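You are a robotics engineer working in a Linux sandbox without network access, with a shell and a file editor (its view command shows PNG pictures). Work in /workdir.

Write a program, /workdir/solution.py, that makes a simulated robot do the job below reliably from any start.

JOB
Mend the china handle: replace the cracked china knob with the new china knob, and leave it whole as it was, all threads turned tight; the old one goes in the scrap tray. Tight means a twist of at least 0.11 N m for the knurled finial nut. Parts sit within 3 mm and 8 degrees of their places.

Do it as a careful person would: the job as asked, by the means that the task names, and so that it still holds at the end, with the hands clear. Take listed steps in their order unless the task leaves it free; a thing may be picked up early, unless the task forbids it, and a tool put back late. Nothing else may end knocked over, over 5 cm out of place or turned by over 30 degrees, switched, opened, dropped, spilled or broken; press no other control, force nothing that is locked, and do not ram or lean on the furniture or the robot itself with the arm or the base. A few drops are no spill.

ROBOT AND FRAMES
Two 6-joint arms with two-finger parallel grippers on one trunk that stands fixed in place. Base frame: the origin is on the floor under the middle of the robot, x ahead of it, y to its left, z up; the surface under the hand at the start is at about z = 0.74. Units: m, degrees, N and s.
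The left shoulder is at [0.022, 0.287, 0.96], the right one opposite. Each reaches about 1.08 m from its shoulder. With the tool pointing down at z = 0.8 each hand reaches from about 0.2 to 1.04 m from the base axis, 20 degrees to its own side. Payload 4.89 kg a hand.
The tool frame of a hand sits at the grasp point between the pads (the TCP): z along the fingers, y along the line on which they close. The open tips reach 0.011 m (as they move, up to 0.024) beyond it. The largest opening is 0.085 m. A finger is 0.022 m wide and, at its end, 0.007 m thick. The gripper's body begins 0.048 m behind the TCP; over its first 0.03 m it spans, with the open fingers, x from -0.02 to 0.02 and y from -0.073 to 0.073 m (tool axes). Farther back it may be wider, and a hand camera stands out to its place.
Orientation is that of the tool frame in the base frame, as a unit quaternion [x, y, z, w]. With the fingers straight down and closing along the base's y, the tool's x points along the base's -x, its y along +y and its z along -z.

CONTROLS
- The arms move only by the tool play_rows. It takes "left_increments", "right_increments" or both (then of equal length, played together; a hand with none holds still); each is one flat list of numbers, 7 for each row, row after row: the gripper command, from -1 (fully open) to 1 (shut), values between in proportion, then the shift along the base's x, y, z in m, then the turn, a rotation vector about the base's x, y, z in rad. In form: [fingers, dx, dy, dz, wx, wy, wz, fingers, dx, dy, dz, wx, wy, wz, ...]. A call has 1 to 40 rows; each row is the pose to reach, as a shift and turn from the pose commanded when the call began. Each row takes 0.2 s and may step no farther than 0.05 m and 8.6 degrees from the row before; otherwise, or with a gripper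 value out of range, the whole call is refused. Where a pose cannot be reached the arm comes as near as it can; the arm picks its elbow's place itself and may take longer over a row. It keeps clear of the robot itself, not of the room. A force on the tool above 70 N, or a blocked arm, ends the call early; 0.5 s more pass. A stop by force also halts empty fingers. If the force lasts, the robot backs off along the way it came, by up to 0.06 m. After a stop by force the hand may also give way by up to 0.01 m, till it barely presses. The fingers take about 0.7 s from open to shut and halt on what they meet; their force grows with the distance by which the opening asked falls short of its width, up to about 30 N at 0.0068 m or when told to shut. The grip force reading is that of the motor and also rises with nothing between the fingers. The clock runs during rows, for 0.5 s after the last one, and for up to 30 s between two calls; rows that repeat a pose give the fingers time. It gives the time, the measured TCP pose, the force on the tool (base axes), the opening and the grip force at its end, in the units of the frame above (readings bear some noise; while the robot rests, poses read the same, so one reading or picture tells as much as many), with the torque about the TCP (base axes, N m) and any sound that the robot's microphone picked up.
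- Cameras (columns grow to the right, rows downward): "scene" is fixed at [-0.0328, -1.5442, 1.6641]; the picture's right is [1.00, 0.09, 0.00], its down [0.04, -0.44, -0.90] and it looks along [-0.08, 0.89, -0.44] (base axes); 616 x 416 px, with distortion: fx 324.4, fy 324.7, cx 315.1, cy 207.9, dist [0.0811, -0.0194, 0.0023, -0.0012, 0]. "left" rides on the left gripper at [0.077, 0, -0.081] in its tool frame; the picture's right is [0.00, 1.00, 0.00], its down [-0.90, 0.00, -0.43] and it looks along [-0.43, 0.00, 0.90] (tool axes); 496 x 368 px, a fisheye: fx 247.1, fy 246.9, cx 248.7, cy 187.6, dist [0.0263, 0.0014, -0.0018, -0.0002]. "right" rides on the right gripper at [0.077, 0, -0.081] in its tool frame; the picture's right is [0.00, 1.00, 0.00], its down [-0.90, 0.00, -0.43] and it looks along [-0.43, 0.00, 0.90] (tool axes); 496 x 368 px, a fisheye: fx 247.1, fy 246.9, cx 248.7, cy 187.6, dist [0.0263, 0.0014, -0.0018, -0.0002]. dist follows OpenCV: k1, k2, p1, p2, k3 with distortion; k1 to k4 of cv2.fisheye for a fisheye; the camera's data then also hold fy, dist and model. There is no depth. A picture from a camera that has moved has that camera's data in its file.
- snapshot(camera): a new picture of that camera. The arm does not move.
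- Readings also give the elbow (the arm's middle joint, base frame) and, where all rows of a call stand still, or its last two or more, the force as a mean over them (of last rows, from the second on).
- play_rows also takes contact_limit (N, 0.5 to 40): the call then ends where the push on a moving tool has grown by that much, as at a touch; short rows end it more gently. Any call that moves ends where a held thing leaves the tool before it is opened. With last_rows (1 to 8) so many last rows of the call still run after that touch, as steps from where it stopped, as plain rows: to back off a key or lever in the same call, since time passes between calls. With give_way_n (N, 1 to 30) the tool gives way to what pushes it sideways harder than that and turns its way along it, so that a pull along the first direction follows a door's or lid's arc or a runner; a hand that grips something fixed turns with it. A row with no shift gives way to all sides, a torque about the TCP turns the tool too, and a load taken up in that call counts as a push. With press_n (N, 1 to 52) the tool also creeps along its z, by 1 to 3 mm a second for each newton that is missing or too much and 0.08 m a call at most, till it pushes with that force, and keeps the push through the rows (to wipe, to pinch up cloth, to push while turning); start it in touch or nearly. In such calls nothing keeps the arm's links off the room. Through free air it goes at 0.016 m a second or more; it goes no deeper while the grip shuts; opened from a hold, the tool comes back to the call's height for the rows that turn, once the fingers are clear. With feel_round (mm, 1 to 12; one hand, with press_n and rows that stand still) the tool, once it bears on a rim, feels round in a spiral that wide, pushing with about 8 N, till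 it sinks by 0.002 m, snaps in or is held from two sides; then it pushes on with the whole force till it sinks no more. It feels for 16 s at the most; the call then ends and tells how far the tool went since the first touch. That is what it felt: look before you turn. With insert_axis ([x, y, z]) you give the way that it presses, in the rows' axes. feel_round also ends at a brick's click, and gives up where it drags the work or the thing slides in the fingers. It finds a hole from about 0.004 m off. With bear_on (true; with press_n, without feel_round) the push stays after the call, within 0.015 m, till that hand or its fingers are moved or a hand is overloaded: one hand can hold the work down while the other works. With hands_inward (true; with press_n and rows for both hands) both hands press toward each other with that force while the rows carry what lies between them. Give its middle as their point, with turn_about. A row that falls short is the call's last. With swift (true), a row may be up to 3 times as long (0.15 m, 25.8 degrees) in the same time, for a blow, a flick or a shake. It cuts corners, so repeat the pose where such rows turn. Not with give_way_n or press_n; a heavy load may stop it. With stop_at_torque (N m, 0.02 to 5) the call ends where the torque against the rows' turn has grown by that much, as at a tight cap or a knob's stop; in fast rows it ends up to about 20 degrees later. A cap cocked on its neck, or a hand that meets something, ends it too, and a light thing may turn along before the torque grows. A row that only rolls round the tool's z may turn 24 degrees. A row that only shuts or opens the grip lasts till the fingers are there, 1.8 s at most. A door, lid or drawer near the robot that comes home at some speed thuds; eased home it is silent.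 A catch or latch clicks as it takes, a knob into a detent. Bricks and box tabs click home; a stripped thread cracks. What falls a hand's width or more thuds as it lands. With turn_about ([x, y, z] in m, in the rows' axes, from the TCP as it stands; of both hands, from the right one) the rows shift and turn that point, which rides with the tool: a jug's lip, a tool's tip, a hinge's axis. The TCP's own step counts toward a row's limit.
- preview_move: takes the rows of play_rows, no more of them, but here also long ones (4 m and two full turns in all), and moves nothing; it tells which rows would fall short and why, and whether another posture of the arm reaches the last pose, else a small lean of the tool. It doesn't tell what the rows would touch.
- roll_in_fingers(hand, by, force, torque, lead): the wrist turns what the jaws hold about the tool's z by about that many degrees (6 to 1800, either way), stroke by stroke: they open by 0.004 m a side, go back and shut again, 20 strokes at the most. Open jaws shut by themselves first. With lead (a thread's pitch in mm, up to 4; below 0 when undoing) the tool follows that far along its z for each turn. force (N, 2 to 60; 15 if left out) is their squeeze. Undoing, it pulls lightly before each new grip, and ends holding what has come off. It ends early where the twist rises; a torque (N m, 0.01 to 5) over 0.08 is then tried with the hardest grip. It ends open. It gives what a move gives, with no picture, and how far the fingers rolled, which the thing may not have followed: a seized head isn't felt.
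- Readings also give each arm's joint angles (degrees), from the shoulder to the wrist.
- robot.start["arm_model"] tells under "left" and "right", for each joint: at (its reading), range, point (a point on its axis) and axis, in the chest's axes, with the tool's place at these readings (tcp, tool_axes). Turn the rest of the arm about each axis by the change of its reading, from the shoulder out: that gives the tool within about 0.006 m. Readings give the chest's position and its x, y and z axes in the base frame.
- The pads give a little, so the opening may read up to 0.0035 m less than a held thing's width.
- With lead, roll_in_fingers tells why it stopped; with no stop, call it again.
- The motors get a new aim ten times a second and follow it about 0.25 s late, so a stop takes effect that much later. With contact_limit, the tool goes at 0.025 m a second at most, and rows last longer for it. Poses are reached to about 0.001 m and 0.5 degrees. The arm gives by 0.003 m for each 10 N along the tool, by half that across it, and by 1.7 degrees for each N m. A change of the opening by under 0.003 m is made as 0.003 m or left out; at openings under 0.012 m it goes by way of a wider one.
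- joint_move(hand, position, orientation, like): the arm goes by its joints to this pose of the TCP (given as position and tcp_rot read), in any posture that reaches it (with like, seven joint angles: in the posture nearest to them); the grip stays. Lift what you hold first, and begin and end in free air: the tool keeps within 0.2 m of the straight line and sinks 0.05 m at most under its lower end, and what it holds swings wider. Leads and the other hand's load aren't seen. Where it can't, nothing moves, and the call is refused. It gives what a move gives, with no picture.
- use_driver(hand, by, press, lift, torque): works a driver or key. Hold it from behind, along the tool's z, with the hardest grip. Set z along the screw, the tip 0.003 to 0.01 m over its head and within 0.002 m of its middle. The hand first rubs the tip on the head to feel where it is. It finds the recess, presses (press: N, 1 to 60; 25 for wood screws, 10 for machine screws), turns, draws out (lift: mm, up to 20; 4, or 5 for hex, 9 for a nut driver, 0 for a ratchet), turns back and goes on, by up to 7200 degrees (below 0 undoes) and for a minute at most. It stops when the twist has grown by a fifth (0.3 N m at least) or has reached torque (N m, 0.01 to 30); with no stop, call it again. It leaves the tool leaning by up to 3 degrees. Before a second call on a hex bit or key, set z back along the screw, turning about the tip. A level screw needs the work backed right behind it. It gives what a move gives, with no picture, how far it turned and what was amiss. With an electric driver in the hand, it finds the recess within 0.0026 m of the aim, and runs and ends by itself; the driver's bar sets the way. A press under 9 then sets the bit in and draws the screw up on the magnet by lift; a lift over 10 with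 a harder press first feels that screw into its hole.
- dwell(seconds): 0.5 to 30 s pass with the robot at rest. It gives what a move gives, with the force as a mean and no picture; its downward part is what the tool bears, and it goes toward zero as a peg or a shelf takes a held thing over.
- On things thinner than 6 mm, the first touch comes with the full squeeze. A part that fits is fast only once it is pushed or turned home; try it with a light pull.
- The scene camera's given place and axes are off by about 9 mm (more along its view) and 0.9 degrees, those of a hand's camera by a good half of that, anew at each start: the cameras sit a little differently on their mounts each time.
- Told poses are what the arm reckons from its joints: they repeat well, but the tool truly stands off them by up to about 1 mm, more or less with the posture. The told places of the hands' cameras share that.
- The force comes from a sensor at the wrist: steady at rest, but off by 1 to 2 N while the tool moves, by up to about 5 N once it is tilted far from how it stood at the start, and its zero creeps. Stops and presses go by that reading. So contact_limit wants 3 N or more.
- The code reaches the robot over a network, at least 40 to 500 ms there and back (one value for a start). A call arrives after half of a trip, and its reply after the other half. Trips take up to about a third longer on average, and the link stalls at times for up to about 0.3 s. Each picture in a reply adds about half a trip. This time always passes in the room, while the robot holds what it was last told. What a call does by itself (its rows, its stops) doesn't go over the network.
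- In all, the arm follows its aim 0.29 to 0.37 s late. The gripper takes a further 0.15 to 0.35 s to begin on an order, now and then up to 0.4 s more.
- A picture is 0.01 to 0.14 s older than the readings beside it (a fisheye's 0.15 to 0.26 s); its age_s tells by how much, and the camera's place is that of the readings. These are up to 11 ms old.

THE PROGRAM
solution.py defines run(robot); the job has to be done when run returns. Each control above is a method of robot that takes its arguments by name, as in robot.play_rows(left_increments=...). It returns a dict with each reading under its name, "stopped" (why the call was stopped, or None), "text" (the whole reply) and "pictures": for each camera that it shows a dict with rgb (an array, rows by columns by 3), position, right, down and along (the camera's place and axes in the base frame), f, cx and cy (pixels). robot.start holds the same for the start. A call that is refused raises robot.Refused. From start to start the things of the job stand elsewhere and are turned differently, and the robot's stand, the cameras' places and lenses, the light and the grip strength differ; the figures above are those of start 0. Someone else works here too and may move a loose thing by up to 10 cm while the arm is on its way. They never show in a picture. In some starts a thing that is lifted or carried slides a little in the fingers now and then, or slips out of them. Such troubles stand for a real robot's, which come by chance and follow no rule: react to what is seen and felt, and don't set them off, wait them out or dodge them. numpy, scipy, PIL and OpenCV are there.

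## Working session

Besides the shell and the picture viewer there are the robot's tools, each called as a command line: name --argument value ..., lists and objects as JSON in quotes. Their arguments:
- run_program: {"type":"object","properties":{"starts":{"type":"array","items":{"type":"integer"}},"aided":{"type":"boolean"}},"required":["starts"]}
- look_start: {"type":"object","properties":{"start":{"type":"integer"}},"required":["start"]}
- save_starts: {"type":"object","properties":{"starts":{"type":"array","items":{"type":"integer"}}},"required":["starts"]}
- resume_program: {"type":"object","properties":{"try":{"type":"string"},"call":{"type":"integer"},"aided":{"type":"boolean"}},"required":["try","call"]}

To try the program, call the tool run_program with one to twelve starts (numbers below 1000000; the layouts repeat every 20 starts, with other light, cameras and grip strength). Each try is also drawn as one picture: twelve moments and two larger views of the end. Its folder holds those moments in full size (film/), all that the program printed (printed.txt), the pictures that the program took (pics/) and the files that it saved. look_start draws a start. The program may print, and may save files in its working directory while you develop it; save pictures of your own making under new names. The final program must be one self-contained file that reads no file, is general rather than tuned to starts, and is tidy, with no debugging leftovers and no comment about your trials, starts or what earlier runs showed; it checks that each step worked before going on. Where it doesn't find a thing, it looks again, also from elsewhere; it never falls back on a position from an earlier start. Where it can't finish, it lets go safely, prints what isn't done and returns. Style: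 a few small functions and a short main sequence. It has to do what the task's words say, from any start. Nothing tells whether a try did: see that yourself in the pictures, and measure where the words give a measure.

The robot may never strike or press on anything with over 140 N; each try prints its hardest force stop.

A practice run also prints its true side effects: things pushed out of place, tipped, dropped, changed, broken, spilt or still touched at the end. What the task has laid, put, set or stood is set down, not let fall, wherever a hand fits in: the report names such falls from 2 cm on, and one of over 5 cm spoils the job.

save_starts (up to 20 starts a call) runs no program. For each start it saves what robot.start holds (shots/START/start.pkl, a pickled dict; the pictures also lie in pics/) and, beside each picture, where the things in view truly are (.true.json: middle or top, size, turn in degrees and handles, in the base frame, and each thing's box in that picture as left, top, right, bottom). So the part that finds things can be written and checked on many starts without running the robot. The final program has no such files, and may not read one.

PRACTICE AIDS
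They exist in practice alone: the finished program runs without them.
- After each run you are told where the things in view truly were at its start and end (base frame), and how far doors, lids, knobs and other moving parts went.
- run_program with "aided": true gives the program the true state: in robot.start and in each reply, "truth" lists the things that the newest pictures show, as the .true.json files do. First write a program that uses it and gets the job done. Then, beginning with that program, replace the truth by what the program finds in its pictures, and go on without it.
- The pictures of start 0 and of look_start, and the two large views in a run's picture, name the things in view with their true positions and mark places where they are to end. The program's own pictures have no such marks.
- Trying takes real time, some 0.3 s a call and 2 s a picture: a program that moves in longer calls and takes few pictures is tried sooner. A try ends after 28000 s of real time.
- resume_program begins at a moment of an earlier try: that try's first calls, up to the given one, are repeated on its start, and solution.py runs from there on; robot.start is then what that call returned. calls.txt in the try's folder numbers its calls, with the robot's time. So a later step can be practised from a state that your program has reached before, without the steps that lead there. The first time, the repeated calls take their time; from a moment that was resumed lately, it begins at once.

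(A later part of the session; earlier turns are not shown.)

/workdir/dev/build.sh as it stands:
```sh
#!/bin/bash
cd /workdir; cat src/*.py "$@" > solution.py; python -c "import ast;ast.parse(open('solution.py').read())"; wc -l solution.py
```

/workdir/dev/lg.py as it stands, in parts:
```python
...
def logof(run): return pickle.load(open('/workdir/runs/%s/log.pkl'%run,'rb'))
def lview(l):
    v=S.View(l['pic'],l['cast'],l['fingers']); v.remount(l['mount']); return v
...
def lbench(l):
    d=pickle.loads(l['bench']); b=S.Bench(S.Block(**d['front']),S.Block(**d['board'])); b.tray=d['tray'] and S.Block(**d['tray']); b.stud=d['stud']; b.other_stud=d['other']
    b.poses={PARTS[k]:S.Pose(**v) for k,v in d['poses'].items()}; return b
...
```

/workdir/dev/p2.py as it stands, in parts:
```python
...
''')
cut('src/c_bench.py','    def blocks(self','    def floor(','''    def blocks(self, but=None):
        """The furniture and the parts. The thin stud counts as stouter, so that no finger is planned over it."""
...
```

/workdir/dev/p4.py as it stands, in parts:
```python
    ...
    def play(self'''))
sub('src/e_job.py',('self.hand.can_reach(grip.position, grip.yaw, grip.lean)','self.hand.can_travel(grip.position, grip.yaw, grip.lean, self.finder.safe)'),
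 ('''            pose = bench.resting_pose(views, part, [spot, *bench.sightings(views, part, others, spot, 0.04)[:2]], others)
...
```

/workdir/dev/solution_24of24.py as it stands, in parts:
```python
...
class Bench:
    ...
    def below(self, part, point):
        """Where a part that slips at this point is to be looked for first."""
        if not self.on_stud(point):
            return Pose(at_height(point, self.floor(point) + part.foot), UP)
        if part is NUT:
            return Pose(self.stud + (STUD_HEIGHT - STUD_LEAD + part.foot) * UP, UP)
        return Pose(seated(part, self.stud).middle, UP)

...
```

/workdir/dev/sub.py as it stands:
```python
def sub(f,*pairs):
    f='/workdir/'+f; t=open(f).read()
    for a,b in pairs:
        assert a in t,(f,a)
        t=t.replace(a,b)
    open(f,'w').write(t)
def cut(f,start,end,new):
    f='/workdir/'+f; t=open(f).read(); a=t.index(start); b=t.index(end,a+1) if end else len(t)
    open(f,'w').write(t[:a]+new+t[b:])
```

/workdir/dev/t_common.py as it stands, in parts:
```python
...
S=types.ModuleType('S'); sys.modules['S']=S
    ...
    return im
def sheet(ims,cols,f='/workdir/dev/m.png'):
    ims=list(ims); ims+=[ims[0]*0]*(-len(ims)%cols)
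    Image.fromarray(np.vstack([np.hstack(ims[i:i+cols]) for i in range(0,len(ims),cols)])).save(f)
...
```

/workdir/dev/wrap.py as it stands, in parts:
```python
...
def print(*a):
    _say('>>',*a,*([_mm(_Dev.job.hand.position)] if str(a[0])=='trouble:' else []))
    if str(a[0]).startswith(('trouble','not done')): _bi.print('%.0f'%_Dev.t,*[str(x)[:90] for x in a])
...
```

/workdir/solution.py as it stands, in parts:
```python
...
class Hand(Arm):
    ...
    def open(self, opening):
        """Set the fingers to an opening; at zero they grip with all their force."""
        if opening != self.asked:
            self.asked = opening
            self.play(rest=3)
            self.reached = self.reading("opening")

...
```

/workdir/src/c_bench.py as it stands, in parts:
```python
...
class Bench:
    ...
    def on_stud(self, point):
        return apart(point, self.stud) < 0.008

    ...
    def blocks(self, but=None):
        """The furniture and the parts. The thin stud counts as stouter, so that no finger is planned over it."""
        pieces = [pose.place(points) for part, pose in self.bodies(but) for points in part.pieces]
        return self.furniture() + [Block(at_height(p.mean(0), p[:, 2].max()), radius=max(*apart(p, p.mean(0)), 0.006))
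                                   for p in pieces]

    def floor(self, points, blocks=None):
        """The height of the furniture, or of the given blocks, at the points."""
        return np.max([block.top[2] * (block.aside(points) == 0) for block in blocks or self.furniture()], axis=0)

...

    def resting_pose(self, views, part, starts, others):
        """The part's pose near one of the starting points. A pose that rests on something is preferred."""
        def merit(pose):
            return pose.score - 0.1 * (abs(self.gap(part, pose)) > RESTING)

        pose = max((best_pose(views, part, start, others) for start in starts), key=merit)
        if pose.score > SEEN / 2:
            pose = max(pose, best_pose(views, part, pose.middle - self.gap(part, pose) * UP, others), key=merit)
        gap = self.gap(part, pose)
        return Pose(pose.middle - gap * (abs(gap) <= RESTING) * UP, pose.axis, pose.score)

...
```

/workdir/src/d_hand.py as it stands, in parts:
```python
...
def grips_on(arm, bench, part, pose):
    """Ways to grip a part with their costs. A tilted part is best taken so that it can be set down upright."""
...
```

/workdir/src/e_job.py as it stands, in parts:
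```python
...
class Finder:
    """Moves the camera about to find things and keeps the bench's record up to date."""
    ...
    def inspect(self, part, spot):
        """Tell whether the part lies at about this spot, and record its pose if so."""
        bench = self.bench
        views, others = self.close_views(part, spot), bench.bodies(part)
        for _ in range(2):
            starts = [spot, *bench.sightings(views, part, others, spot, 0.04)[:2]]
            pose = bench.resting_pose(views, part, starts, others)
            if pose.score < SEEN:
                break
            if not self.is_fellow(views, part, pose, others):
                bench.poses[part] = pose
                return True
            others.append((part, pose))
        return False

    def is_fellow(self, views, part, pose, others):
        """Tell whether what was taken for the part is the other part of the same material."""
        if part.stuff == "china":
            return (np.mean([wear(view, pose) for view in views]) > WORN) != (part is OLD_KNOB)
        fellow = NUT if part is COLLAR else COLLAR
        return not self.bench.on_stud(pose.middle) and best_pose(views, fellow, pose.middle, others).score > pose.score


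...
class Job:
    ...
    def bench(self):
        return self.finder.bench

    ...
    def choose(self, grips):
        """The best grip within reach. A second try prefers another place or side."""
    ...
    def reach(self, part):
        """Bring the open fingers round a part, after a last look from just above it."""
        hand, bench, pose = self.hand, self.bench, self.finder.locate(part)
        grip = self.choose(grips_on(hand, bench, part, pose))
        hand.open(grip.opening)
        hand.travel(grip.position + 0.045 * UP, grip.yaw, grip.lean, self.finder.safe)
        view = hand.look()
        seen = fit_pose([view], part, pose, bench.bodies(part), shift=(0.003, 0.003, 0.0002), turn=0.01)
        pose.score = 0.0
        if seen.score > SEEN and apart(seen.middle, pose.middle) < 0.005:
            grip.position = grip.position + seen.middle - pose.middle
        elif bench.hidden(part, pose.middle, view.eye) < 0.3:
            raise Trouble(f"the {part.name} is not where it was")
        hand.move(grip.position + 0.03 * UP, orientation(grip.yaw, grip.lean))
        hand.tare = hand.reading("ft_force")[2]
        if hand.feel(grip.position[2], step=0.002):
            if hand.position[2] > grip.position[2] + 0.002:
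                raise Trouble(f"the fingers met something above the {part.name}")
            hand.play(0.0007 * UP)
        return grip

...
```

```bash
cd /workdir/dev && cat lg.py | head -40; time python t_insp.py all | tail -15
cat > /tmp/ed.py <<'EOF'
import sys; sys.path.insert(0,'/workdir/dev')
from sub import sub,cut
sub('src/c_bench.py',
("""    def resting_pose(self""","""    def buried(self, part, point):
        \"\"\"Whether a loose part at this point would be inside something else.\"\"\"
        return not self.on_stud(point) and point[2] < self.floor(point, self.blocks(part)) - 0.002

    def resting_pose(self"""))
sub('src/e_job.py',
("""        for _ in range(2):
            starts""","""        for _ in range(3):
            starts"""),
("if not self.is_fellow(views, part, pose, others):","if not (bench.buried(part, pose.middle) or self.is_fellow(views, part, pose, others)):"),
("""        pose.score = 0.0
        if seen.score""","""        if seen.score"""),
("""        grip = self.choose(grips_on(hand, bench, part, pose))
""","""        pose.score = 0.0        # should anything go wrong from here on, the part is looked for anew
        grip = self.choose(grips_on(hand, bench, part, pose))
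"""))
EOF
python /tmp/ed.py; cd ..; dev/build.sh; cd dev; time python t_insp.py all | tail -15
```

```text
from t_common import *
def logof(run): return pickle.load(open('/workdir/runs/%s/log.pkl'%run,'rb'))
def lview(l):
    v=S.View(l['pic'],l['cast'],l['fingers']); v.remount(l['mount']); return v
PARTS={p.name:p for p in (S.NUT,S.COLLAR,S.OLD_KNOB,S.NEW_KNOB)}
def lbench(l):
    d=pickle.loads(l['bench']); b=S.Bench(S.Block(**d['front']),S.Block(**d['board'])); b.tray=d['tray'] and S.Block(**d['tray']); b.stud=d['stud']; b.other_stud=d['other']
    b.poses={PARTS[k]:S.Pose(**v) for k,v in d['poses'].items()}; return b
if __name__=='__main__':
    L=logof(sys.argv[1]); idx=[int(a) for a in sys.argv[2:]]
    sheet([L[i]['pic']['rgb'] for i in idx],min(3,len(idx)))
175 030_start44 38 cracked knob pos err [ 0.7  1.4 -3.7] tilt 92/90 score 0.72
235 030_start47 33 nut pos err [-1.1  0.1  1.1] tilt 76/90 score 0.86
252 030_start49 26 nut pos err None tilt 0/0 score 0.00
253 030_start49 34 nut pos err None tilt 0/0 score 0.00
265 030_start49 72 nut pos err None tilt 0/0 score 0.00
267 030_start49 100 nut pos err None tilt 0/0 score 0.00
269 030_start49 148 nut pos err None tilt 0/0 score 0.00
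271 030_start49 171 nut pos err None tilt 0/0 score 0.00
274 030_start49 240 nut pos err None tilt 0/0 score 0.00
275 030_start49 265 nut pos err None tilt 0/0 score 0.00
280 030_start49 336 nut pos err None tilt 0/0 score 0.00
281 030_start49 350 nut pos err None tilt 0/0 score 0.00
282 030_start49 382 nut pos err None tilt 0/0 score 0.00
316 of 329 time 1.4 scores [0.66, 0.72, 0.77, 0.83]
1222 solution.py
175 030_start44 38 cracked knob pos err [ 0.7  1.4 -3.7] tilt 92/90 score 0.72
235 030_start47 33 nut pos err [-1.1  0.1  1.1] tilt 76/90 score 0.86
252 030_start49 26 nut pos err None tilt 0/0 score 0.00
253 030_start49 34 nut pos err None tilt 0/0 score 0.00
265 030_start49 72 nut pos err None tilt 0/0 score 0.00
267 030_start49 100 nut pos err None tilt 0/0 score 0.00
269 030_start49 148 nut pos err None tilt 0/0 score 0.00
271 030_start49 171 nut pos err None tilt 0/0 score 0.00
274 030_start49 240 nut pos err None tilt 0/0 score 0.00
275 030_start49 265 nut pos err None tilt 0/0 score 0.00
280 030_start49 336 nut pos err None tilt 0/0 score 0.00
281 030_start49 350 nut pos err None tilt 0/0 score 0.00
282 030_start49 382 nut pos err None tilt 0/0 score 0.00
316 of 329 time 1.4 scores [0.66, 0.72, 0.77, 0.83]
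real	3m48.237s
user	7m28.932s
sys	0m1.363s

real	3m57.970s
user	7m49.961s
sys	0m1.338s
```

```bash
cd /workdir/dev && cat > t_ph.py <<'EOF'
from lg import *
L=logof('039_start44'); ls=[L[49],L[50]]
b=lbench(ls[1]); part=S.COLLAR; b.poses.pop(part,None)
f=S.Finder(None); f.bench=b; vs=[lview(l) for l in ls]; f.close_views=lambda *a:vs
for spot in ([.5657,.0477],[.595,.083]):
    b.poses.pop(part,None)
    spot=b.below(part,np.array([*spot,0])).middle
    print(f.inspect(part,spot), b.poses.get(part), ls[1]['truth']['brass collar']['centre'])
EOF
python t_ph.py
```

```text
True Pose(middle=array([0.6, 0.1, 0.9]), axis=array([-0., -1.,  0.]), score=np.float64(0.835959188889849)) [0.595, 0.083, 0.865]
True Pose(middle=array([0.6, 0.1, 0.9]), axis=array([-0., -1.,  0.]), score=np.float64(0.83462241601997)) [0.595, 0.083, 0.865]
```

```bash
cd /workdir && dev/build.sh && awk 'length>120' solution.py; python -m pyflakes solution.py 2>/dev/null; python - <<'EOF'
import ast,re,collections
src=open('/workdir/solution.py').read(); t=ast.parse(src)
names=[n.name for n in ast.walk(t) if isinstance(n,(ast.FunctionDef,ast.ClassDef))]+[x.id for n in t.body if isinstance(n,ast.Assign) for tt in n.targets for x in ast.walk(tt) if isinstance(x,ast.Name)]
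print([n for n in set(names) if len(re.findall(r'\b'+n+r'\b',src))<2])
print(re.findall(r'(?i)\b(truth|debug|pickle|open\(["\']|start \d+|trial|earlier run)\b',src))
EOF
cp solution.py dev/solution_v2.py
```

```text
1222 solution.py
['run']
[]
```

run_program --starts '[200,201,202,203,204,205,206,207,208,209]'

```text
start 200: the program ran to its end; ended at 981 s after 284 calls; force stops 0; side effects: none; picture: runs/040_start200/film.png
truly, at the start (base frame, m): china knob middle [0.54, -0.149, 0.762], turned 58.0 degrees; brass collar middle [0.61, -0.02, 0.888], turned -90.0 degrees; knurled finial nut middle [0.61, -0.02, 0.901], turned -90.0 degrees; cracked china knob middle [0.61, -0.02, 0.87], turned -90.0 degrees; scrap tray top [0.544, -0.25, 0.753], turned 86.0 degrees; painted drawer middle [0.61, 0.035, 0.829], turned -90.0 degrees; scrap tray middle [0.544, -0.25, 0.76], turned 86.0 degrees
truly, at the end (base frame, m): china knob middle [0.61, -0.019, 0.87], turned -20.0 degrees; brass collar middle [0.61, -0.019, 0.888], turned -92.0 degrees; knurled finial nut middle [0.609, -0.019, 0.901], turned -122.0 degrees; cracked china knob middle [0.543, -0.249, 0.766], turned -136.0 degrees; scrap tray top [0.544, -0.25, 0.753], turned 86.0 degrees; scrap tray middle [0.544, -0.25, 0.76], turned 86.0 degrees; painted drawer middle [0.61, 0.036, 0.829], turned -90.0 degrees; drawer work board middle [0.63, 0.0, 0.759], turned -90.0 degrees; drawer knob leaflet middle [0.903, -0.017, 0.873], turned -84.0 degrees
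done: find the drawer
done: find the cracked knob
done: find the new knob
done: take off the nut
done: take off the collar
done: lay the cracked knob in the scrap tray
done: fit the new knob
done: fit the collar
done: screw the nut on
done: turn the nut tight
done: see that the cracked knob still lies in the tray

start 201: the program ran to its end; ended at 944 s after 308 calls; force stops 0; side effects: none; picture: runs/040_start201/film.png
truly, at the start (base frame, m): china knob middle [0.603, -0.001, 0.756], turned 152.0 degrees; brass collar middle [0.71, 0.18, 0.888], turned -90.0 degrees; knurled finial nut middle [0.71, 0.18, 0.901], turned -90.0 degrees; cracked china knob middle [0.71, 0.18, 0.87], turned -90.0 degrees; scrap tray top [0.722, 0.038, 0.753], turned -175.0 degrees; painted drawer middle [0.71, 0.235, 0.829], turned -90.0 degrees; scrap tray middle [0.722, 0.038, 0.76], turned -175.0 degrees
truly, at the end (base frame, m): china knob middle [0.71, 0.179, 0.87], turned 132.0 degrees; brass collar middle [0.71, 0.179, 0.888], turned -92.0 degrees; knurled finial nut middle [0.709, 0.179, 0.901], turned 60.0 degrees; cracked china knob middle [0.722, 0.038, 0.766], turned -46.0 degrees; scrap tray top [0.722, 0.038, 0.753], turned -175.0 degrees; scrap tray middle [0.722, 0.038, 0.76], turned -175.0 degrees; painted drawer middle [0.71, 0.234, 0.829], turned -90.0 degrees; drawer work board middle [0.73, 0.2, 0.759], turned -90.0 degrees; drawer knob leaflet middle [0.981, 0.228, 0.873], turned -95.0 degrees
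done: find the drawer
done: find the cracked knob
done: find the new knob
done: take off the nut
done: take off the collar
done: lay the cracked knob in the scrap tray
trouble: stopped in row 5 (left hand): the held thing left the tool; the commanded pose is now the measured one
done: fit the new knob
done: fit the collar
done: screw the nut on
done: turn the nut tight
done: see that the cracked knob still lies in the tray

start 202: the program ran to its end; ended at 917 s after 279 calls; force stops 0; side effects: none; picture: runs/040_start202/film.png
truly, at the start (base frame, m): china knob middle [0.627, -0.081, 0.762], turned 60.0 degrees; brass collar middle [0.66, 0.08, 0.888], turned -90.0 degrees; knurled finial nut middle [0.66, 0.08, 0.901], turned -90.0 degrees; cracked china knob middle [0.66, 0.08, 0.87], turned -90.0 degrees; scrap tray top [0.73, -0.1, 0.753], turned -90.0 degrees; painted drawer middle [0.66, 0.135, 0.829], turned -90.0 degrees; drawer work board middle [0.68, 0.1, 0.759], turned -90.0 degrees; drawer knob leaflet middle [0.946, 0.162, 0.873], turned -88.0 degrees; scrap tray middle [0.73, -0.1, 0.76], turned -90.0 degrees
truly, at the end (base frame, m): china knob middle [0.659, 0.079, 0.87], turned 58.0 degrees; brass collar middle [0.659, 0.079, 0.888], turned 87.0 degrees; knurled finial nut middle [0.66, 0.079, 0.901], turned -113.0 degrees; cracked china knob middle [0.73, -0.1, 0.766], turned -44.0 degrees; scrap tray top [0.73, -0.1, 0.753], turned -90.0 degrees; scrap tray middle [0.73, -0.1, 0.76], turned -90.0 degrees; painted drawer middle [0.66, 0.134, 0.829], turned -90.0 degrees; drawer work board middle [0.68, 0.1, 0.759], turned -90.0 degrees; drawer knob leaflet middle [0.946, 0.162, 0.873], turned -88.0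 degrees
done: find the drawer
done: find the cracked knob
done: find the new knob
done: take off the nut
done: take off the collar
done: lay the cracked knob in the scrap tray
done: fit the new knob
done: fit the collar
done: screw the nut on
done: turn the nut tight
done: see that the cracked knob still lies in the tray

start 203: the program ran to its end; ended at 1028 s after 304 calls; force stops 0; side effects: none; picture: runs/040_start203/film.png
truly, at the start (base frame, m): china knob middle [0.445, -0.02, 0.753], turned 125.0 degrees; brass collar middle [0.56, 0.18, 0.888], turned -90.0 degrees; knurled finial nut middle [0.56, 0.18, 0.901], turned -90.0 degrees; cracked china knob middle [0.56, 0.18, 0.87], turned -90.0 degrees; scrap tray top [0.573, -0.02, 0.753], turned 70.0 degrees; painted drawer middle [0.56, 0.235, 0.829], turned -90.0 degrees; drawer work board middle [0.58, 0.2, 0.759], turned -90.0 degrees; scrap tray middle [0.573, -0.02, 0.76], turned 70.0 degrees
truly, at the end (base frame, m): china knob middle [0.56, 0.181, 0.87], turned 119.0 degrees; brass collar middle [0.56, 0.181, 0.888], turned 77.0 degrees; knurled finial nut middle [0.56, 0.181, 0.901], turned 55.0 degrees; cracked china knob middle [0.572, -0.02, 0.766], turned -45.0 degrees; scrap tray top [0.573, -0.02, 0.753], turned 70.0 degrees; scrap tray middle [0.573, -0.02, 0.76], turned 70.0 degrees; painted drawer middle [0.56, 0.236, 0.829], turned -90.0 degrees; drawer knob leaflet middle [0.822, 0.084, 0.873], turned -90.0 degrees; drawer work board middle [0.58, 0.2, 0.759], turned -90.0 degrees
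done: find the drawer
done: find the cracked knob
done: find the new knob
done: take off the nut
done: take off the collar
done: lay the cracked knob in the scrap tray
done: fit the new knob
done: fit the collar
done: screw the nut on
done: turn the nut tight
done: see that the cracked knob still lies in the tray

start 204: the program ran to its end; ended at 1056 s after 310 calls; force stops 0; side effects: none; picture: runs/040_start204/film.png
truly, at the start (base frame, m): china knob middle [0.64, -0.005, 0.762], turned -86.0 degrees; brass collar middle [0.56, 0.03, 0.888], turned -90.0 degrees; knurled finial nut middle [0.56, 0.03, 0.901], turned -90.0 degrees; cracked china knob middle [0.56, 0.03, 0.87], turned -90.0 degrees; scrap tray top [0.611, -0.118, 0.753], turned 95.0 degrees; painted drawer middle [0.56, 0.085, 0.829], turned -90.0 degrees; scrap tray middle [0.611, -0.118, 0.76], turned 95.0 degrees; drawer work board middle [0.58, 0.05, 0.759], turned -90.0 degrees; drawer knob leaflet middle [0.857, 0.066, 0.873], turned -88.0 degrees
truly, at the end (base frame, m): china knob middle [0.56, 0.031, 0.87], turned -85.0 degrees; brass collar middle [0.56, 0.03, 0.888], turned -38.0 degrees; knurled finial nut middle [0.56, 0.03, 0.901], turned 54.0 degrees; cracked china knob middle [0.611, -0.117, 0.766], turned -134.0 degrees; scrap tray top [0.611, -0.118, 0.753], turned 95.0 degrees; scrap tray middle [0.611, -0.118, 0.76], turned 95.0 degrees; painted drawer middle [0.56, 0.085, 0.829], turned -90.0 degrees; drawer work board middle [0.58, 0.05, 0.759], turned -90.0 degrees; drawer knob leaflet middle [0.857, 0.066, 0.873], turned -88.0 degrees
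done: find the drawer
done: find the cracked knob
done: find the new knob
done: take off the nut
trouble: the knob clings to the collar
done: take off the collar
done: lay the cracked knob in the scrap tray
done: fit the new knob
done: fit the collar
done: screw the nut on
done: turn the nut tight
done: see that the cracked knob still lies in the tray

start 205: the program ran to its end; ended at 1039 s after 307 calls; force stops 0; side effects: none; picture: runs/040_start205/film.png
truly, at the start (base frame, m): china knob middle [0.497, -0.101, 0.753], turned -59.0 degrees; brass collar middle [0.61, 0.08, 0.888], turned -90.0 degrees; knurled finial nut middle [0.61, 0.08, 0.901], turned -90.0 degrees; cracked china knob middle [0.61, 0.08, 0.87], turned -90.0 degrees; scrap tray top [0.622, -0.13, 0.753], turned -125.0 degrees; painted drawer middle [0.61, 0.135, 0.829], turned -90.0 degrees; scrap tray middle [0.622, -0.13, 0.76], turned -125.0 degrees; drawer work board middle [0.63, 0.1, 0.759], turned -90.0 degrees
truly, at the end (base frame, m): china knob middle [0.61, 0.079, 0.87], turned -60.0 degrees; brass collar middle [0.61, 0.079, 0.888], turned 89.0 degrees; knurled finial nut middle [0.61, 0.079, 0.901], turned 59.0 degrees; cracked china knob middle [0.622, -0.13, 0.766], turned -76.0 degrees; scrap tray top [0.622, -0.13, 0.753], turned -125.0 degrees; scrap tray middle [0.622, -0.13, 0.76], turned -125.0 degrees; painted drawer middle [0.61, 0.134, 0.829], turned -90.0 degrees; drawer work board middle [0.63, 0.1, 0.759], turned -90.0 degrees; drawer knob leaflet middle [0.888, 0.088, 0.873], turned -89.0 degrees
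done: find the drawer
done: find the cracked knob
done: find the new knob
done: take off the nut
done: take off the collar
done: lay the cracked knob in the scrap tray
done: fit the new knob
done: fit the collar
done: screw the nut on
done: turn the nut tight
done: see that the cracked knob still lies in the tray

start 206: the program ran to its end; ended at 879 s after 279 calls; force stops 0; side effects: none; picture: runs/040_start206/film.png
truly, at the start (base frame, m): china knob middle [0.689, -0.117, 0.762], turned 45.0 degrees; brass collar middle [0.71, 0.03, 0.888], turned -90.0 degrees; knurled finial nut middle [0.71, 0.03, 0.901], turned -90.0 degrees; cracked china knob middle [0.71, 0.03, 0.87], turned -90.0 degrees; scrap tray top [0.78, -0.15, 0.753], turned -90.0 degrees; painted drawer middle [0.71, 0.085, 0.829], turned -90.0 degrees; drawer work board middle [0.73, 0.05, 0.759], turned -90.0 degrees
truly, at the end (base frame, m): china knob middle [0.709, 0.029, 0.87], turned 46.0 degrees; brass collar middle [0.709, 0.03, 0.888], turned 90.0 degrees; knurled finial nut middle [0.71, 0.029, 0.901], turned -77.0 degrees; cracked china knob middle [0.779, -0.149, 0.766], turned -45.0 degrees; scrap tray top [0.78, -0.15, 0.753], turned -90.0 degrees; scrap tray middle [0.78, -0.15, 0.76], turned -90.0 degrees; painted drawer middle [0.71, 0.084, 0.829], turned -90.0 degrees; drawer knob leaflet middle [1.01, -0.022, 0.873], turned -87.0 degrees; drawer work board middle [0.73, 0.05, 0.759], turned -90.0 degrees
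done: find the drawer
done: find the cracked knob
done: find the new knob
done: take off the nut
done: take off the collar
done: lay the cracked knob in the scrap tray
done: fit the new knob
done: fit the collar
done: screw the nut on
done: turn the nut tight
done: see that the cracked knob still lies in the tray

start 207: the program ran to its end; ended at 902 s after 278 calls; force stops 0; side effects: none; picture: runs/040_start207/film.png
truly, at the start (base frame, m): china knob middle [0.614, -0.045, 0.762], turned -139.0 degrees; brass collar middle [0.66, 0.18, 0.888], turned -90.0 degrees; knurled finial nut middle [0.66, 0.18, 0.901], turned -90.0 degrees; cracked china knob middle [0.66, 0.18, 0.87], turned -90.0 degrees; scrap tray top [0.73, 0.0, 0.753], turned -90.0 degrees; scrap tray middle [0.73, 0.0, 0.76], turned -90.0 degrees; painted drawer middle [0.66, 0.235, 0.829], turned -90.0 degrees
truly, at the end (base frame, m): china knob middle [0.66, 0.181, 0.87], turned -141.0 degrees; brass collar middle [0.66, 0.181, 0.888], turned -91.0 degrees; knurled finial nut middle [0.66, 0.181, 0.901], turned -111.0 degrees; cracked china knob middle [0.728, 0.001, 0.766], turned -136.0 degrees; scrap tray top [0.73, 0.0, 0.753], turned -90.0 degrees; scrap tray middle [0.73, 0.0, 0.76], turned -90.0 degrees; drawer knob leaflet middle [0.919, 0.122, 0.873], turned -88.0 degrees; painted drawer middle [0.66, 0.236, 0.829], turned -90.0 degrees; drawer work board middle [0.68, 0.2, 0.759], turned -90.0 degrees
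done: find the drawer
done: find the cracked knob
done: find the new knob
done: take off the nut
done: take off the collar
done: lay the cracked knob in the scrap tray
done: fit the new knob
done: fit the collar
done: screw the nut on
done: turn the nut tight
done: see that the cracked knob still lies in the tray

start 208: the program ran to its end; ended at 1005 s after 303 calls; force stops 0; side effects: none; picture: runs/040_start208/film.png
truly, at the start (base frame, m): china knob middle [0.672, -0.064, 0.762], turned -5.0 degrees; brass collar middle [0.71, 0.03, 0.888], turned -90.0 degrees; knurled finial nut middle [0.71, 0.03, 0.901], turned -90.0 degrees; cracked china knob middle [0.71, 0.03, 0.87], turned -90.0 degrees; scrap tray top [0.688, -0.175, 0.753], turned -33.0 degrees; scrap tray middle [0.688, -0.175, 0.76], turned -33.0 degrees; painted drawer middle [0.71, 0.085, 0.829], turned -90.0 degrees
truly, at the end (base frame, m): china knob middle [0.711, 0.029, 0.87], turned -80.0 degrees; brass collar middle [0.71, 0.029, 0.888], turned 35.0 degrees; knurled finial nut middle [0.71, 0.03, 0.901], turned 53.0 degrees; cracked china knob middle [0.689, -0.175, 0.766], turned -76.0 degrees; scrap tray top [0.688, -0.175, 0.753], turned -33.0 degrees; scrap tray middle [0.688, -0.175, 0.76], turned -33.0 degrees; painted drawer middle [0.71, 0.085, 0.829], turned -90.0 degrees; drawer work board middle [0.73, 0.05, 0.759], turned -90.0 degrees; drawer knob leaflet middle [0.985, -0.024, 0.873], turned -87.0 degrees
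done: find the drawer
done: find the cracked knob
done: find the new knob
done: take off the nut
trouble: the knob clings to the collar
done: take off the collar
done: lay the cracked knob in the scrap tray
done: fit the new knob
done: fit the collar
done: screw the nut on
done: turn the nut tight
done: see that the cracked knob still lies in the tray

start 209: the program ran to its end; ended at 900 s after 291 calls; force stops 0; side effects: none; picture: runs/040_start209/film.png
truly, at the start (base frame, m): china knob middle [0.704, 0.073, 0.762], turned 23.0 degrees; brass collar middle [0.61, 0.08, 0.888], turned -90.0 degrees; knurled finial nut middle [0.61, 0.08, 0.901], turned -90.0 degrees; cracked china knob middle [0.61, 0.08, 0.87], turned -90.0 degrees; scrap tray top [0.68, -0.1, 0.753], turned -90.0 degrees; scrap tray middle [0.68, -0.1, 0.76], turned -90.0 degrees; painted drawer middle [0.61, 0.135, 0.829], turned -90.0 degrees; drawer work board middle [0.63, 0.1, 0.759], turned -90.0 degrees
truly, at the end (base frame, m): china knob middle [0.611, 0.08, 0.87], turned -154.0 degrees; brass collar middle [0.611, 0.079, 0.888], turned 68.0 degrees; knurled finial nut middle [0.61, 0.079, 0.901], turned 56.0 degrees; cracked china knob middle [0.678, -0.1, 0.766], turned -45.0 degrees; scrap tray top [0.68, -0.1, 0.753], turned -90.0 degrees; scrap tray middle [0.68, -0.1, 0.76], turned -90.0 degrees; painted drawer middle [0.61, 0.134, 0.829], turned -90.0 degrees; drawer work board middle [0.63, 0.1, 0.759], turned -90.0 degrees; drawer knob leaflet middle [0.889, 0.151, 0.873], turned -96.0 degrees
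done: find the drawer
done: find the cracked knob
done: find the new knob
done: take off the nut
done: take off the collar
done: lay the cracked knob in the scrap tray
done: fit the new knob
done: fit the collar
done: screw the nut on
done: turn the nut tight
done: see that the cracked knob still lies in the tray
```

run_program --starts '[210,211,212,213,214,215,216,217,218,219]'

```text
start 210: the program ran to its end; ended at 1677 s after 582 calls; force stops 0; side effects: none; picture: runs/041_start210/film.png
truly, at the start (base frame, m): china knob middle [0.584, -0.106, 0.762], turned -132.0 degrees; brass collar middle [0.61, 0.08, 0.888], turned -90.0 degrees; knurled finial nut middle [0.61, 0.08, 0.901], turned -90.0 degrees; cracked china knob middle [0.61, 0.08, 0.87], turned -90.0 degrees; scrap tray top [0.68, -0.1, 0.753], turned -90.0 degrees; painted drawer middle [0.61, 0.135, 0.829], turned -90.0 degrees; drawer work board middle [0.63, 0.1, 0.759], turned -90.0 degrees; scrap tray middle [0.68, -0.1, 0.76], turned -90.0 degrees
truly, at the end (base frame, m): china knob middle [0.61, 0.079, 0.87], turned -173.0 degrees; brass collar middle [0.61, 0.079, 0.888], turned 14.0 degrees; knurled finial nut middle [0.61, 0.08, 0.901], turned 57.0 degrees; cracked china knob middle [0.68, -0.099, 0.766], turned -136.0 degrees; scrap tray top [0.68, -0.1, 0.753], turned -90.0 degrees; scrap tray middle [0.68, -0.1, 0.76], turned -90.0 degrees; drawer knob leaflet middle [0.893, -0.006, 0.873], turned -94.0 degrees; painted drawer middle [0.61, 0.135, 0.829], turned -90.0 degrees; drawer work board middle [0.63, 0.1, 0.759], turned -90.0 degrees
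done: find the drawer
done: find the cracked knob
done: find the new knob
done: take off the nut
trouble: the knob clings to the collar
trouble: the knob clings to the collar
done: take off the collar
done: lay the cracked knob in the scrap tray
trouble: stopped in row 7 (right hand): the held thing left the tool; the commanded pose is now the measured one
trouble: stopped in row 4 (right hand): the held thing left the tool; the commanded pose is now the measured one
done: fit the new knob
done: fit the collar
done: screw the nut on
done: turn the nut tight
done: see that the cracked knob still lies in the tray

start 211: the program ran to its end; ended at 990 s after 297 calls; force stops 0; side effects: none; picture: runs/041_start211/film.png
truly, at the start (base frame, m): china knob middle [0.477, -0.151, 0.762], turned 45.0 degrees; brass collar middle [0.56, 0.03, 0.888], turned -90.0 degrees; knurled finial nut middle [0.56, 0.03, 0.901], turned -90.0 degrees; cracked china knob middle [0.56, 0.03, 0.87], turned -90.0 degrees; scrap tray top [0.587, -0.154, 0.753], turned -71.0 degrees; painted drawer middle [0.56, 0.085, 0.829], turned -90.0 degrees; drawer work board middle [0.58, 0.05, 0.759], turned -90.0 degrees; drawer knob leaflet middle [0.813, -0.02, 0.873], turned -91.0 degrees; scrap tray middle [0.587, -0.154, 0.76], turned -71.0 degrees
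truly, at the end (base frame, m): china knob middle [0.56, 0.03, 0.87], turned 44.0 degrees; brass collar middle [0.559, 0.03, 0.888], turned -53.0 degrees; knurled finial nut middle [0.56, 0.031, 0.901], turned -115.0 degrees; cracked china knob middle [0.587, -0.153, 0.766], turned -45.0 degrees; scrap tray top [0.587, -0.153, 0.753], turned -71.0 degrees; scrap tray middle [0.587, -0.153, 0.76], turned -71.0 degrees; painted drawer middle [0.56, 0.086, 0.829], turned -90.0 degrees; drawer knob leaflet middle [0.813, -0.02, 0.873], turned -91.0 degrees; drawer work board middle [0.58, 0.05, 0.759], turned -90.0 degrees
done: find the drawer
done: find the cracked knob
done: find the new knob
done: take off the nut
trouble: the knob clings to the collar
done: take off the collar
done: lay the cracked knob in the scrap tray
done: fit the new knob
done: fit the collar
done: screw the nut on
done: turn the nut tight
done: see that the cracked knob still lies in the tray

start 212: the program ran to its end; ended at 912 s after 282 calls; force stops 0; side effects: none; picture: runs/041_start212/film.png
truly, at the start (base frame, m): china knob middle [0.474, 0.048, 0.762], turned -34.0 degrees; brass collar middle [0.56, 0.18, 0.888], turned -90.0 degrees; knurled finial nut middle [0.56, 0.18, 0.901], turned -90.0 degrees; cracked china knob middle [0.56, 0.18, 0.87], turned -90.0 degrees; scrap tray top [0.63, 0.0, 0.753], turned -90.0 degrees; painted drawer middle [0.56, 0.235, 0.829], turned -90.0 degrees; scrap tray middle [0.63, 0.0, 0.76], turned -90.0 degrees; drawer work board middle [0.58, 0.2, 0.759], turned -90.0 degrees; drawer knob leaflet middle [0.839, 0.089, 0.873], turned -84.0 degrees
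truly, at the end (base frame, m): china knob middle [0.559, 0.18, 0.87], turned -49.0 degrees; brass collar middle [0.559, 0.18, 0.888], turned 90.0 degrees; knurled finial nut middle [0.559, 0.18, 0.901], turned 68.0 degrees; cracked china knob middle [0.628, 0.001, 0.766], turned -42.0 degrees; scrap tray top [0.63, 0.0, 0.753], turned -90.0 degrees; scrap tray middle [0.63, 0.0, 0.76], turned -90.0 degrees; drawer knob leaflet middle [0.839, 0.089, 0.873], turned -84.0 degrees; painted drawer middle [0.56, 0.235, 0.829], turned -90.0 degrees; drawer work board middle [0.58, 0.2, 0.759], turned -90.0 degrees
done: find the drawer
done: find the cracked knob
done: find the new knob
done: take off the nut
done: take off the collar
done: lay the cracked knob in the scrap tray
done: fit the new knob
done: fit the collar
done: screw the nut on
done: turn the nut tight
done: see that the cracked knob still lies in the tray

start 213: the program ran to its end; ended at 924 s after 317 calls; force stops 0; side effects: none; picture: runs/041_start213/film.png
truly, at the start (base frame, m): china knob middle [0.497, -0.03, 0.753], turned -119.0 degrees; brass collar middle [0.61, 0.13, 0.888], turned -90.0 degrees; knurled finial nut middle [0.61, 0.13, 0.901], turned -90.0 degrees; cracked china knob middle [0.61, 0.13, 0.87], turned -90.0 degrees; scrap tray top [0.607, -0.07, 0.753], turned 113.0 degrees; painted drawer middle [0.61, 0.185, 0.829], turned -90.0 degrees; scrap tray middle [0.607, -0.07, 0.76], turned 113.0 degrees; drawer work board middle [0.63, 0.15, 0.759], turned -90.0 degrees
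truly, at the end (base frame, m): china knob middle [0.611, 0.131, 0.87], turned -111.0 degrees; brass collar middle [0.61, 0.131, 0.888], turned 135.0 degrees; knurled finial nut middle [0.61, 0.13, 0.901], turned 68.0 degrees; cracked china knob middle [0.606, -0.069, 0.766], turned -15.0 degrees; scrap tray top [0.607, -0.07, 0.753], turned 113.0 degrees; scrap tray middle [0.607, -0.07, 0.76], turned 113.0 degrees; painted drawer middle [0.61, 0.185, 0.829], turned -90.0 degrees; drawer work board middle [0.63, 0.15, 0.759], turned -90.0 degrees; drawer knob leaflet middle [0.894, 0.14, 0.873], turned -83.0 degrees
done: find the drawer
done: find the cracked knob
done: find the new knob
done: take off the nut
trouble: the knob clings to the collar
done: take off the collar
done: lay the cracked knob in the scrap tray
done: fit the new knob
done: fit the collar
done: screw the nut on
done: turn the nut tight
done: see that the cracked knob still lies in the tray

start 214: the program ran to its end; ended at 1061 s after 300 calls; force stops 0; side effects: none; picture: runs/041_start214/film.png
truly, at the start (base frame, m): china knob middle [0.598, -0.085, 0.753], turned -29.0 degrees; brass collar middle [0.71, 0.03, 0.888], turned -90.0 degrees; knurled finial nut middle [0.71, 0.03, 0.901], turned -90.0 degrees; cracked china knob middle [0.71, 0.03, 0.87], turned -90.0 degrees; scrap tray top [0.78, -0.15, 0.753], turned -90.0 degrees; painted drawer middle [0.71, 0.085, 0.829], turned -90.0 degrees; drawer work board middle [0.73, 0.05, 0.759], turned -90.0 degrees
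truly, at the end (base frame, m): china knob middle [0.71, 0.03, 0.87], turned -37.0 degrees; brass collar middle [0.71, 0.03, 0.888], turned 143.0 degrees; knurled finial nut middle [0.709, 0.03, 0.901], turned -116.0 degrees; cracked china knob middle [0.78, -0.15, 0.766], turned -44.0 degrees; scrap tray top [0.78, -0.15, 0.753], turned -90.0 degrees; scrap tray middle [0.78, -0.15, 0.76], turned -90.0 degrees; drawer knob leaflet middle [0.968, -0.008, 0.873], turned -91.0 degrees; painted drawer middle [0.71, 0.085, 0.829], turned -90.0 degrees; drawer work board middle [0.73, 0.05, 0.759], turned -90.0 degrees
done: find the drawer
done: find the cracked knob
done: find the new knob
done: take off the nut
trouble: the knob clings to the collar
done: take off the collar
done: lay the cracked knob in the scrap tray
done: fit the new knob
done: fit the collar
done: screw the nut on
trouble: the nut is not where it was
done: turn the nut tight
done: see that the cracked knob still lies in the tray

start 215: the program ran to its end; ended at 905 s after 289 calls; force stops 0; side effects: none; picture: runs/041_start215/film.png
truly, at the start (base frame, m): china knob middle [0.645, 0.078, 0.762], turned -91.0 degrees; brass collar middle [0.56, 0.13, 0.888], turned -90.0 degrees; knurled finial nut middle [0.56, 0.13, 0.901], turned -90.0 degrees; cracked china knob middle [0.56, 0.13, 0.87], turned -90.0 degrees; scrap tray top [0.63, -0.05, 0.753], turned -90.0 degrees; painted drawer middle [0.56, 0.185, 0.829], turned -90.0 degrees; scrap tray middle [0.63, -0.05, 0.76], turned -90.0 degrees; drawer knob leaflet middle [0.84, 0.205, 0.873], turned -97.0 degrees; drawer work board middle [0.58, 0.15, 0.759], turned -90.0 degrees
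truly, at the end (base frame, m): china knob middle [0.559, 0.131, 0.87], turned -90.0 degrees; brass collar middle [0.559, 0.131, 0.888], turned 90.0 degrees; knurled finial nut middle [0.56, 0.131, 0.901], turned -125.0 degrees; cracked china knob middle [0.63, -0.049, 0.766], turned -136.0 degrees; scrap tray top [0.63, -0.05, 0.753], turned -90.0 degrees; scrap tray middle [0.63, -0.05, 0.76], turned -90.0 degrees; painted drawer middle [0.56, 0.186, 0.829], turned -90.0 degrees; drawer work board middle [0.58, 0.15, 0.759], turned -90.0 degrees; drawer knob leaflet middle [0.84, 0.205, 0.873], turned -97.0 degrees
done: find the drawer
done: find the cracked knob
done: find the new knob
done: take off the nut
done: take off the collar
done: lay the cracked knob in the scrap tray
done: fit the new knob
done: fit the collar
done: screw the nut on
done: turn the nut tight
done: see that the cracked knob still lies in the tray

start 216: the program ran to its end; ended at 900 s after 280 calls; force stops 0; side effects: none; picture: runs/041_start216/film.png
truly, at the start (base frame, m): china knob middle [0.477, -0.113, 0.762], turned -64.0 degrees; brass collar middle [0.56, 0.03, 0.888], turned -90.0 degrees; knurled finial nut middle [0.56, 0.03, 0.901], turned -90.0 degrees; cracked china knob middle [0.56, 0.03, 0.87], turned -90.0 degrees; scrap tray top [0.611, -0.115, 0.753], turned -145.0 degrees; painted drawer middle [0.56, 0.085, 0.829], turned -90.0 degrees; scrap tray middle [0.611, -0.115, 0.76], turned -145.0 degrees; drawer knob leaflet middle [0.834, -0.028, 0.873], turned -87.0 degrees; drawer work board middle [0.58, 0.05, 0.759], turned -90.0 degrees
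truly, at the end (base frame, m): china knob middle [0.561, 0.031, 0.87], turned -78.0 degrees; brass collar middle [0.56, 0.031, 0.888], turned 91.0 degrees; knurled finial nut middle [0.56, 0.03, 0.901], turned 65.0 degrees; cracked china knob middle [0.61, -0.114, 0.766], turned 157.0 degrees; scrap tray top [0.611, -0.115, 0.753], turned -145.0 degrees; scrap tray middle [0.611, -0.115, 0.76], turned -145.0 degrees; painted drawer middle [0.56, 0.085, 0.829], turned -90.0 degrees; drawer knob leaflet middle [0.834, -0.028, 0.873], turned -87.0 degrees; drawer work board middle [0.58, 0.05, 0.759], turned -90.0 degrees
done: find the drawer
done: find the cracked knob
done: find the new knob
done: take off the nut
done: take off the collar
done: lay the cracked knob in the scrap tray
done: fit the new knob
done: fit the collar
done: screw the nut on
done: turn the nut tight
done: see that the cracked knob still lies in the tray

start 217: the program ran to its end; ended at 919 s after 297 calls; force stops 0; side effects: none; picture: runs/041_start217/film.png
truly, at the start (base frame, m): china knob middle [0.537, -0.1, 0.762], turned -77.0 degrees; brass collar middle [0.56, 0.03, 0.888], turned -90.0 degrees; knurled finial nut middle [0.56, 0.03, 0.901], turned -90.0 degrees; cracked china knob middle [0.56, 0.03, 0.87], turned -90.0 degrees; scrap tray top [0.63, -0.15, 0.753], turned -90.0 degrees; painted drawer middle [0.56, 0.085, 0.829], turned -90.0 degrees; scrap tray middle [0.63, -0.15, 0.76], turned -90.0 degrees; drawer work board middle [0.58, 0.05, 0.759], turned -90.0 degrees
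truly, at the end (base frame, m): china knob middle [0.56, 0.029, 0.87], turned -167.0 degrees; brass collar middle [0.56, 0.029, 0.888], turned -138.0 degrees; knurled finial nut middle [0.56, 0.03, 0.901], turned -107.0 degrees; cracked china knob middle [0.63, -0.15, 0.766], turned -45.0 degrees; scrap tray top [0.63, -0.15, 0.753], turned -90.0 degrees; scrap tray middle [0.63, -0.15, 0.76], turned -90.0 degrees; painted drawer middle [0.56, 0.085, 0.829], turned -90.0 degrees; drawer work board middle [0.58, 0.05, 0.759], turned -90.0 degrees; drawer knob leaflet middle [0.856, 0.027, 0.873], turned -91.0 degrees
done: find the drawer
done: find the cracked knob
done: find the new knob
done: take off the nut
trouble: the knob clings to the collar
done: take off the collar
done: lay the cracked knob in the scrap tray
done: fit the new knob
done: fit the collar
done: screw the nut on
done: turn the nut tight
done: see that the cracked knob still lies in the tray

start 218: the program ran to its end; ended at 908 s after 297 calls; force stops 0; side effects: none; picture: runs/041_start218/film.png
truly, at the start (base frame, m): china knob middle [0.592, -0.114, 0.762], turned -94.0 degrees; brass collar middle [0.61, 0.08, 0.888], turned -90.0 degrees; knurled finial nut middle [0.61, 0.08, 0.901], turned -90.0 degrees; cracked china knob middle [0.61, 0.08, 0.87], turned -90.0 degrees; scrap tray top [0.68, -0.1, 0.753], turned -90.0 degrees; painted drawer middle [0.61, 0.135, 0.829], turned -90.0 degrees; scrap tray middle [0.68, -0.1, 0.76], turned -90.0 degrees; drawer work board middle [0.63, 0.1, 0.759], turned -90.0 degrees; drawer knob leaflet middle [0.882, 0.156, 0.873], turned -92.0 degrees
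truly, at the end (base frame, m): china knob middle [0.61, 0.081, 0.87], turned -94.0 degrees; brass collar middle [0.611, 0.081, 0.888], turned -144.0 degrees; knurled finial nut middle [0.61, 0.08, 0.901], turned 67.0 degrees; cracked china knob middle [0.679, -0.099, 0.766], turned -135.0 degrees; scrap tray top [0.68, -0.1, 0.753], turned -90.0 degrees; scrap tray middle [0.68, -0.1, 0.76], turned -90.0 degrees; painted drawer middle [0.61, 0.135, 0.829], turned -90.0 degrees; drawer work board middle [0.63, 0.1, 0.759], turned -90.0 degrees; drawer knob leaflet middle [0.882, 0.156, 0.873], turned -92.0 degrees
done: find the drawer
done: find the cracked knob
done: find the new knob
done: take off the nut
trouble: the knob clings to the collar
done: take off the collar
done: lay the cracked knob in the scrap tray
done: fit the new knob
done: fit the collar
done: screw the nut on
done: turn the nut tight
done: see that the cracked knob still lies in the tray

start 219: the program ran to its end; ended at 1178 s after 336 calls; force stops 0; side effects: none; picture: runs/041_start219/film.png
truly, at the start (base frame, m): china knob middle [0.542, -0.068, 0.759], turned -97.0 degrees; brass collar middle [0.66, 0.08, 0.888], turned -90.0 degrees; knurled finial nut middle [0.66, 0.08, 0.901], turned -90.0 degrees; cracked china knob middle [0.66, 0.08, 0.87], turned -90.0 degrees; scrap tray top [0.705, -0.074, 0.753], turned 71.0 degrees; painted drawer middle [0.66, 0.135, 0.829], turned -90.0 degrees; scrap tray middle [0.705, -0.074, 0.76], turned 71.0 degrees
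truly, at the end (base frame, m): china knob middle [0.66, 0.081, 0.87], turned 152.0 degrees; brass collar middle [0.659, 0.081, 0.888], turned 72.0 degrees; knurled finial nut middle [0.659, 0.08, 0.901], turned 59.0 degrees; cracked china knob middle [0.705, -0.074, 0.766], turned -172.0 degrees; scrap tray top [0.705, -0.074, 0.753], turned 71.0 degrees; scrap tray middle [0.705, -0.074, 0.76], turned 71.0 degrees; painted drawer middle [0.66, 0.135, 0.829], turned -90.0 degrees; drawer work board middle [0.68, 0.1, 0.759], turned -90.0 degrees; drawer knob leaflet middle [0.947, 0.047, 0.873], turned -96.0 degrees
done: find the drawer
done: find the cracked knob
done: find the new knob
done: take off the nut
done: take off the collar
done: lay the cracked knob in the scrap tray
done: fit the new knob
done: fit the collar
done: screw the nut on
done: turn the nut tight
done: see that the cracked knob still lies in the tray
```

View /workdir/runs/040_start201/film.png

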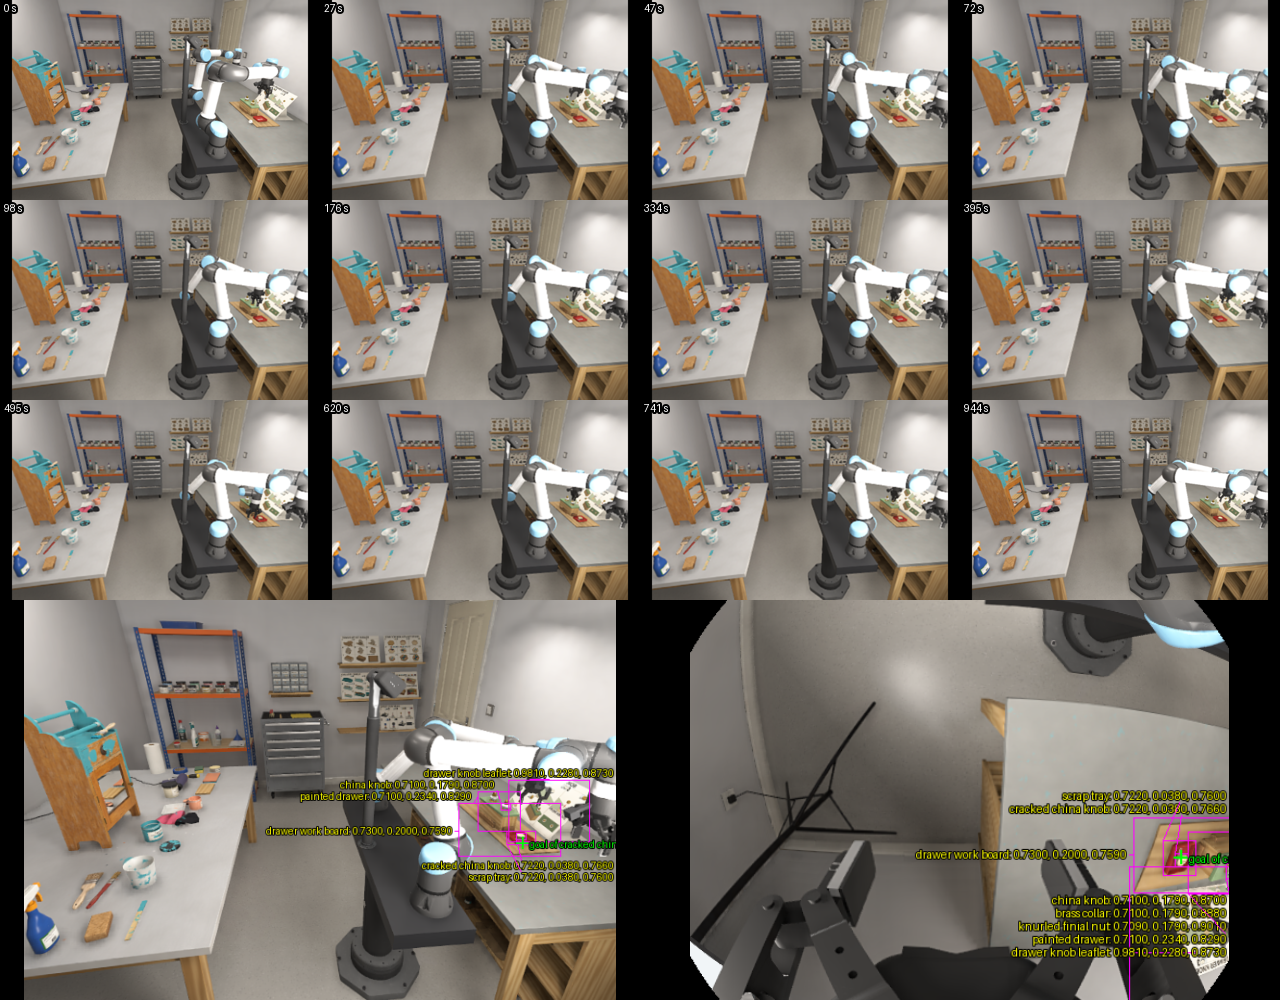

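```bash
cd /workdir && ls runs/041_start214/pics/*.png | tail -14; grep -n "snapshot" runs/041_start214/calls.txt | tail -12; tail -75 runs/041_start214/calls.txt | cut -c1-160 | head -60
```

```text
runs/041_start214/pics/225_right.png
runs/041_start214/pics/247_right.png
runs/041_start214/pics/253_right.png
runs/041_start214/pics/258_right.png
runs/041_start214/pics/266_right.png
runs/041_start214/pics/286_right.png
runs/041_start214/pics/298_right.png
runs/041_start214/pics/303_right.png
runs/041_start214/pics/308_right.png
runs/041_start214/pics/313_right.png
runs/041_start214/pics/316_right.png
runs/041_start214/pics/330_right.png
runs/041_start214/pics/335_right.png
runs/041_start214/pics/340_right.png
217:217 714.7 s snapshot
222:222 724.7 s snapshot
230:230 743.7 s snapshot
248:248 835.8 s snapshot
258:258 966.7 s snapshot
263:263 976.9 s snapshot
268:268 986.7 s snapshot
273:273 996.4 s snapshot
276:276 1000.9 s snapshot
289:289 1025.7 s snapshot
294:294 1041.3 s snapshot
299:299 1056.7 s snapshot
226 735.0 s play_rows
227 738.5 s play_rows
228 741.6 s play_rows
229 743.3 s play_rows
230 743.7 s snapshot
231 745.6 s play_rows
232 750.4 s play_rows
233 752.9 s play_rows
234 755.4 s play_rows
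235 757.3 s play_rows
236 761.2 s play_rows
237 764.0 s play_rows
238 765.8 s play_rows
239 769.7 s play_rows
240 771.4 s play_rows
241 773.1 s play_rows
242 776.0 s play_rows
243 828.2 s roll_in_fingers
244 829.4 s preview_move
245 831.7 s play_rows
246 833.7 s play_rows
247 835.4 s play_rows
248 835.8 s snapshot
249 837.7 s play_rows
250 842.4 s play_rows
251 906.1 s roll_in_fingers
252 955.4 s roll_in_fingers
253 957.4 s play_rows
254 959.9 s play_rows
255 962.2 s play_rows
256 964.5 s play_rows
257 966.2 s play_rows
258 966.7 s snapshot
259 968.7 s play_rows
260 972.4 s play_rows
261 974.7 s play_rows
262 976.4 s play_rows
263 976.9 s snapshot
264 978.8 s play_rows
265 982.5 s play_rows
266 984.6 s play_rows
267 986.3 s play_rows
268 986.7 s snapshot
269 988.7 s play_rows
270 989.9 s preview_move
271 992.2 s play_rows
272 996.0 s play_rows
273 996.4 s snapshot
274 997.8 s preview_move
275 1000.5 s play_rows
276 1000.9 s snapshot
277 1002.8 s play_rows
278 1007.4 s play_rows
279 1008.7 s play_rows
280 1010.0 s play_rows
281 1011.4 s play_rows
282 1012.7 s play_rows
283 1015.3 s play_rows
284 1016.6 s play_rows
285 1018.1 s play_rows
```

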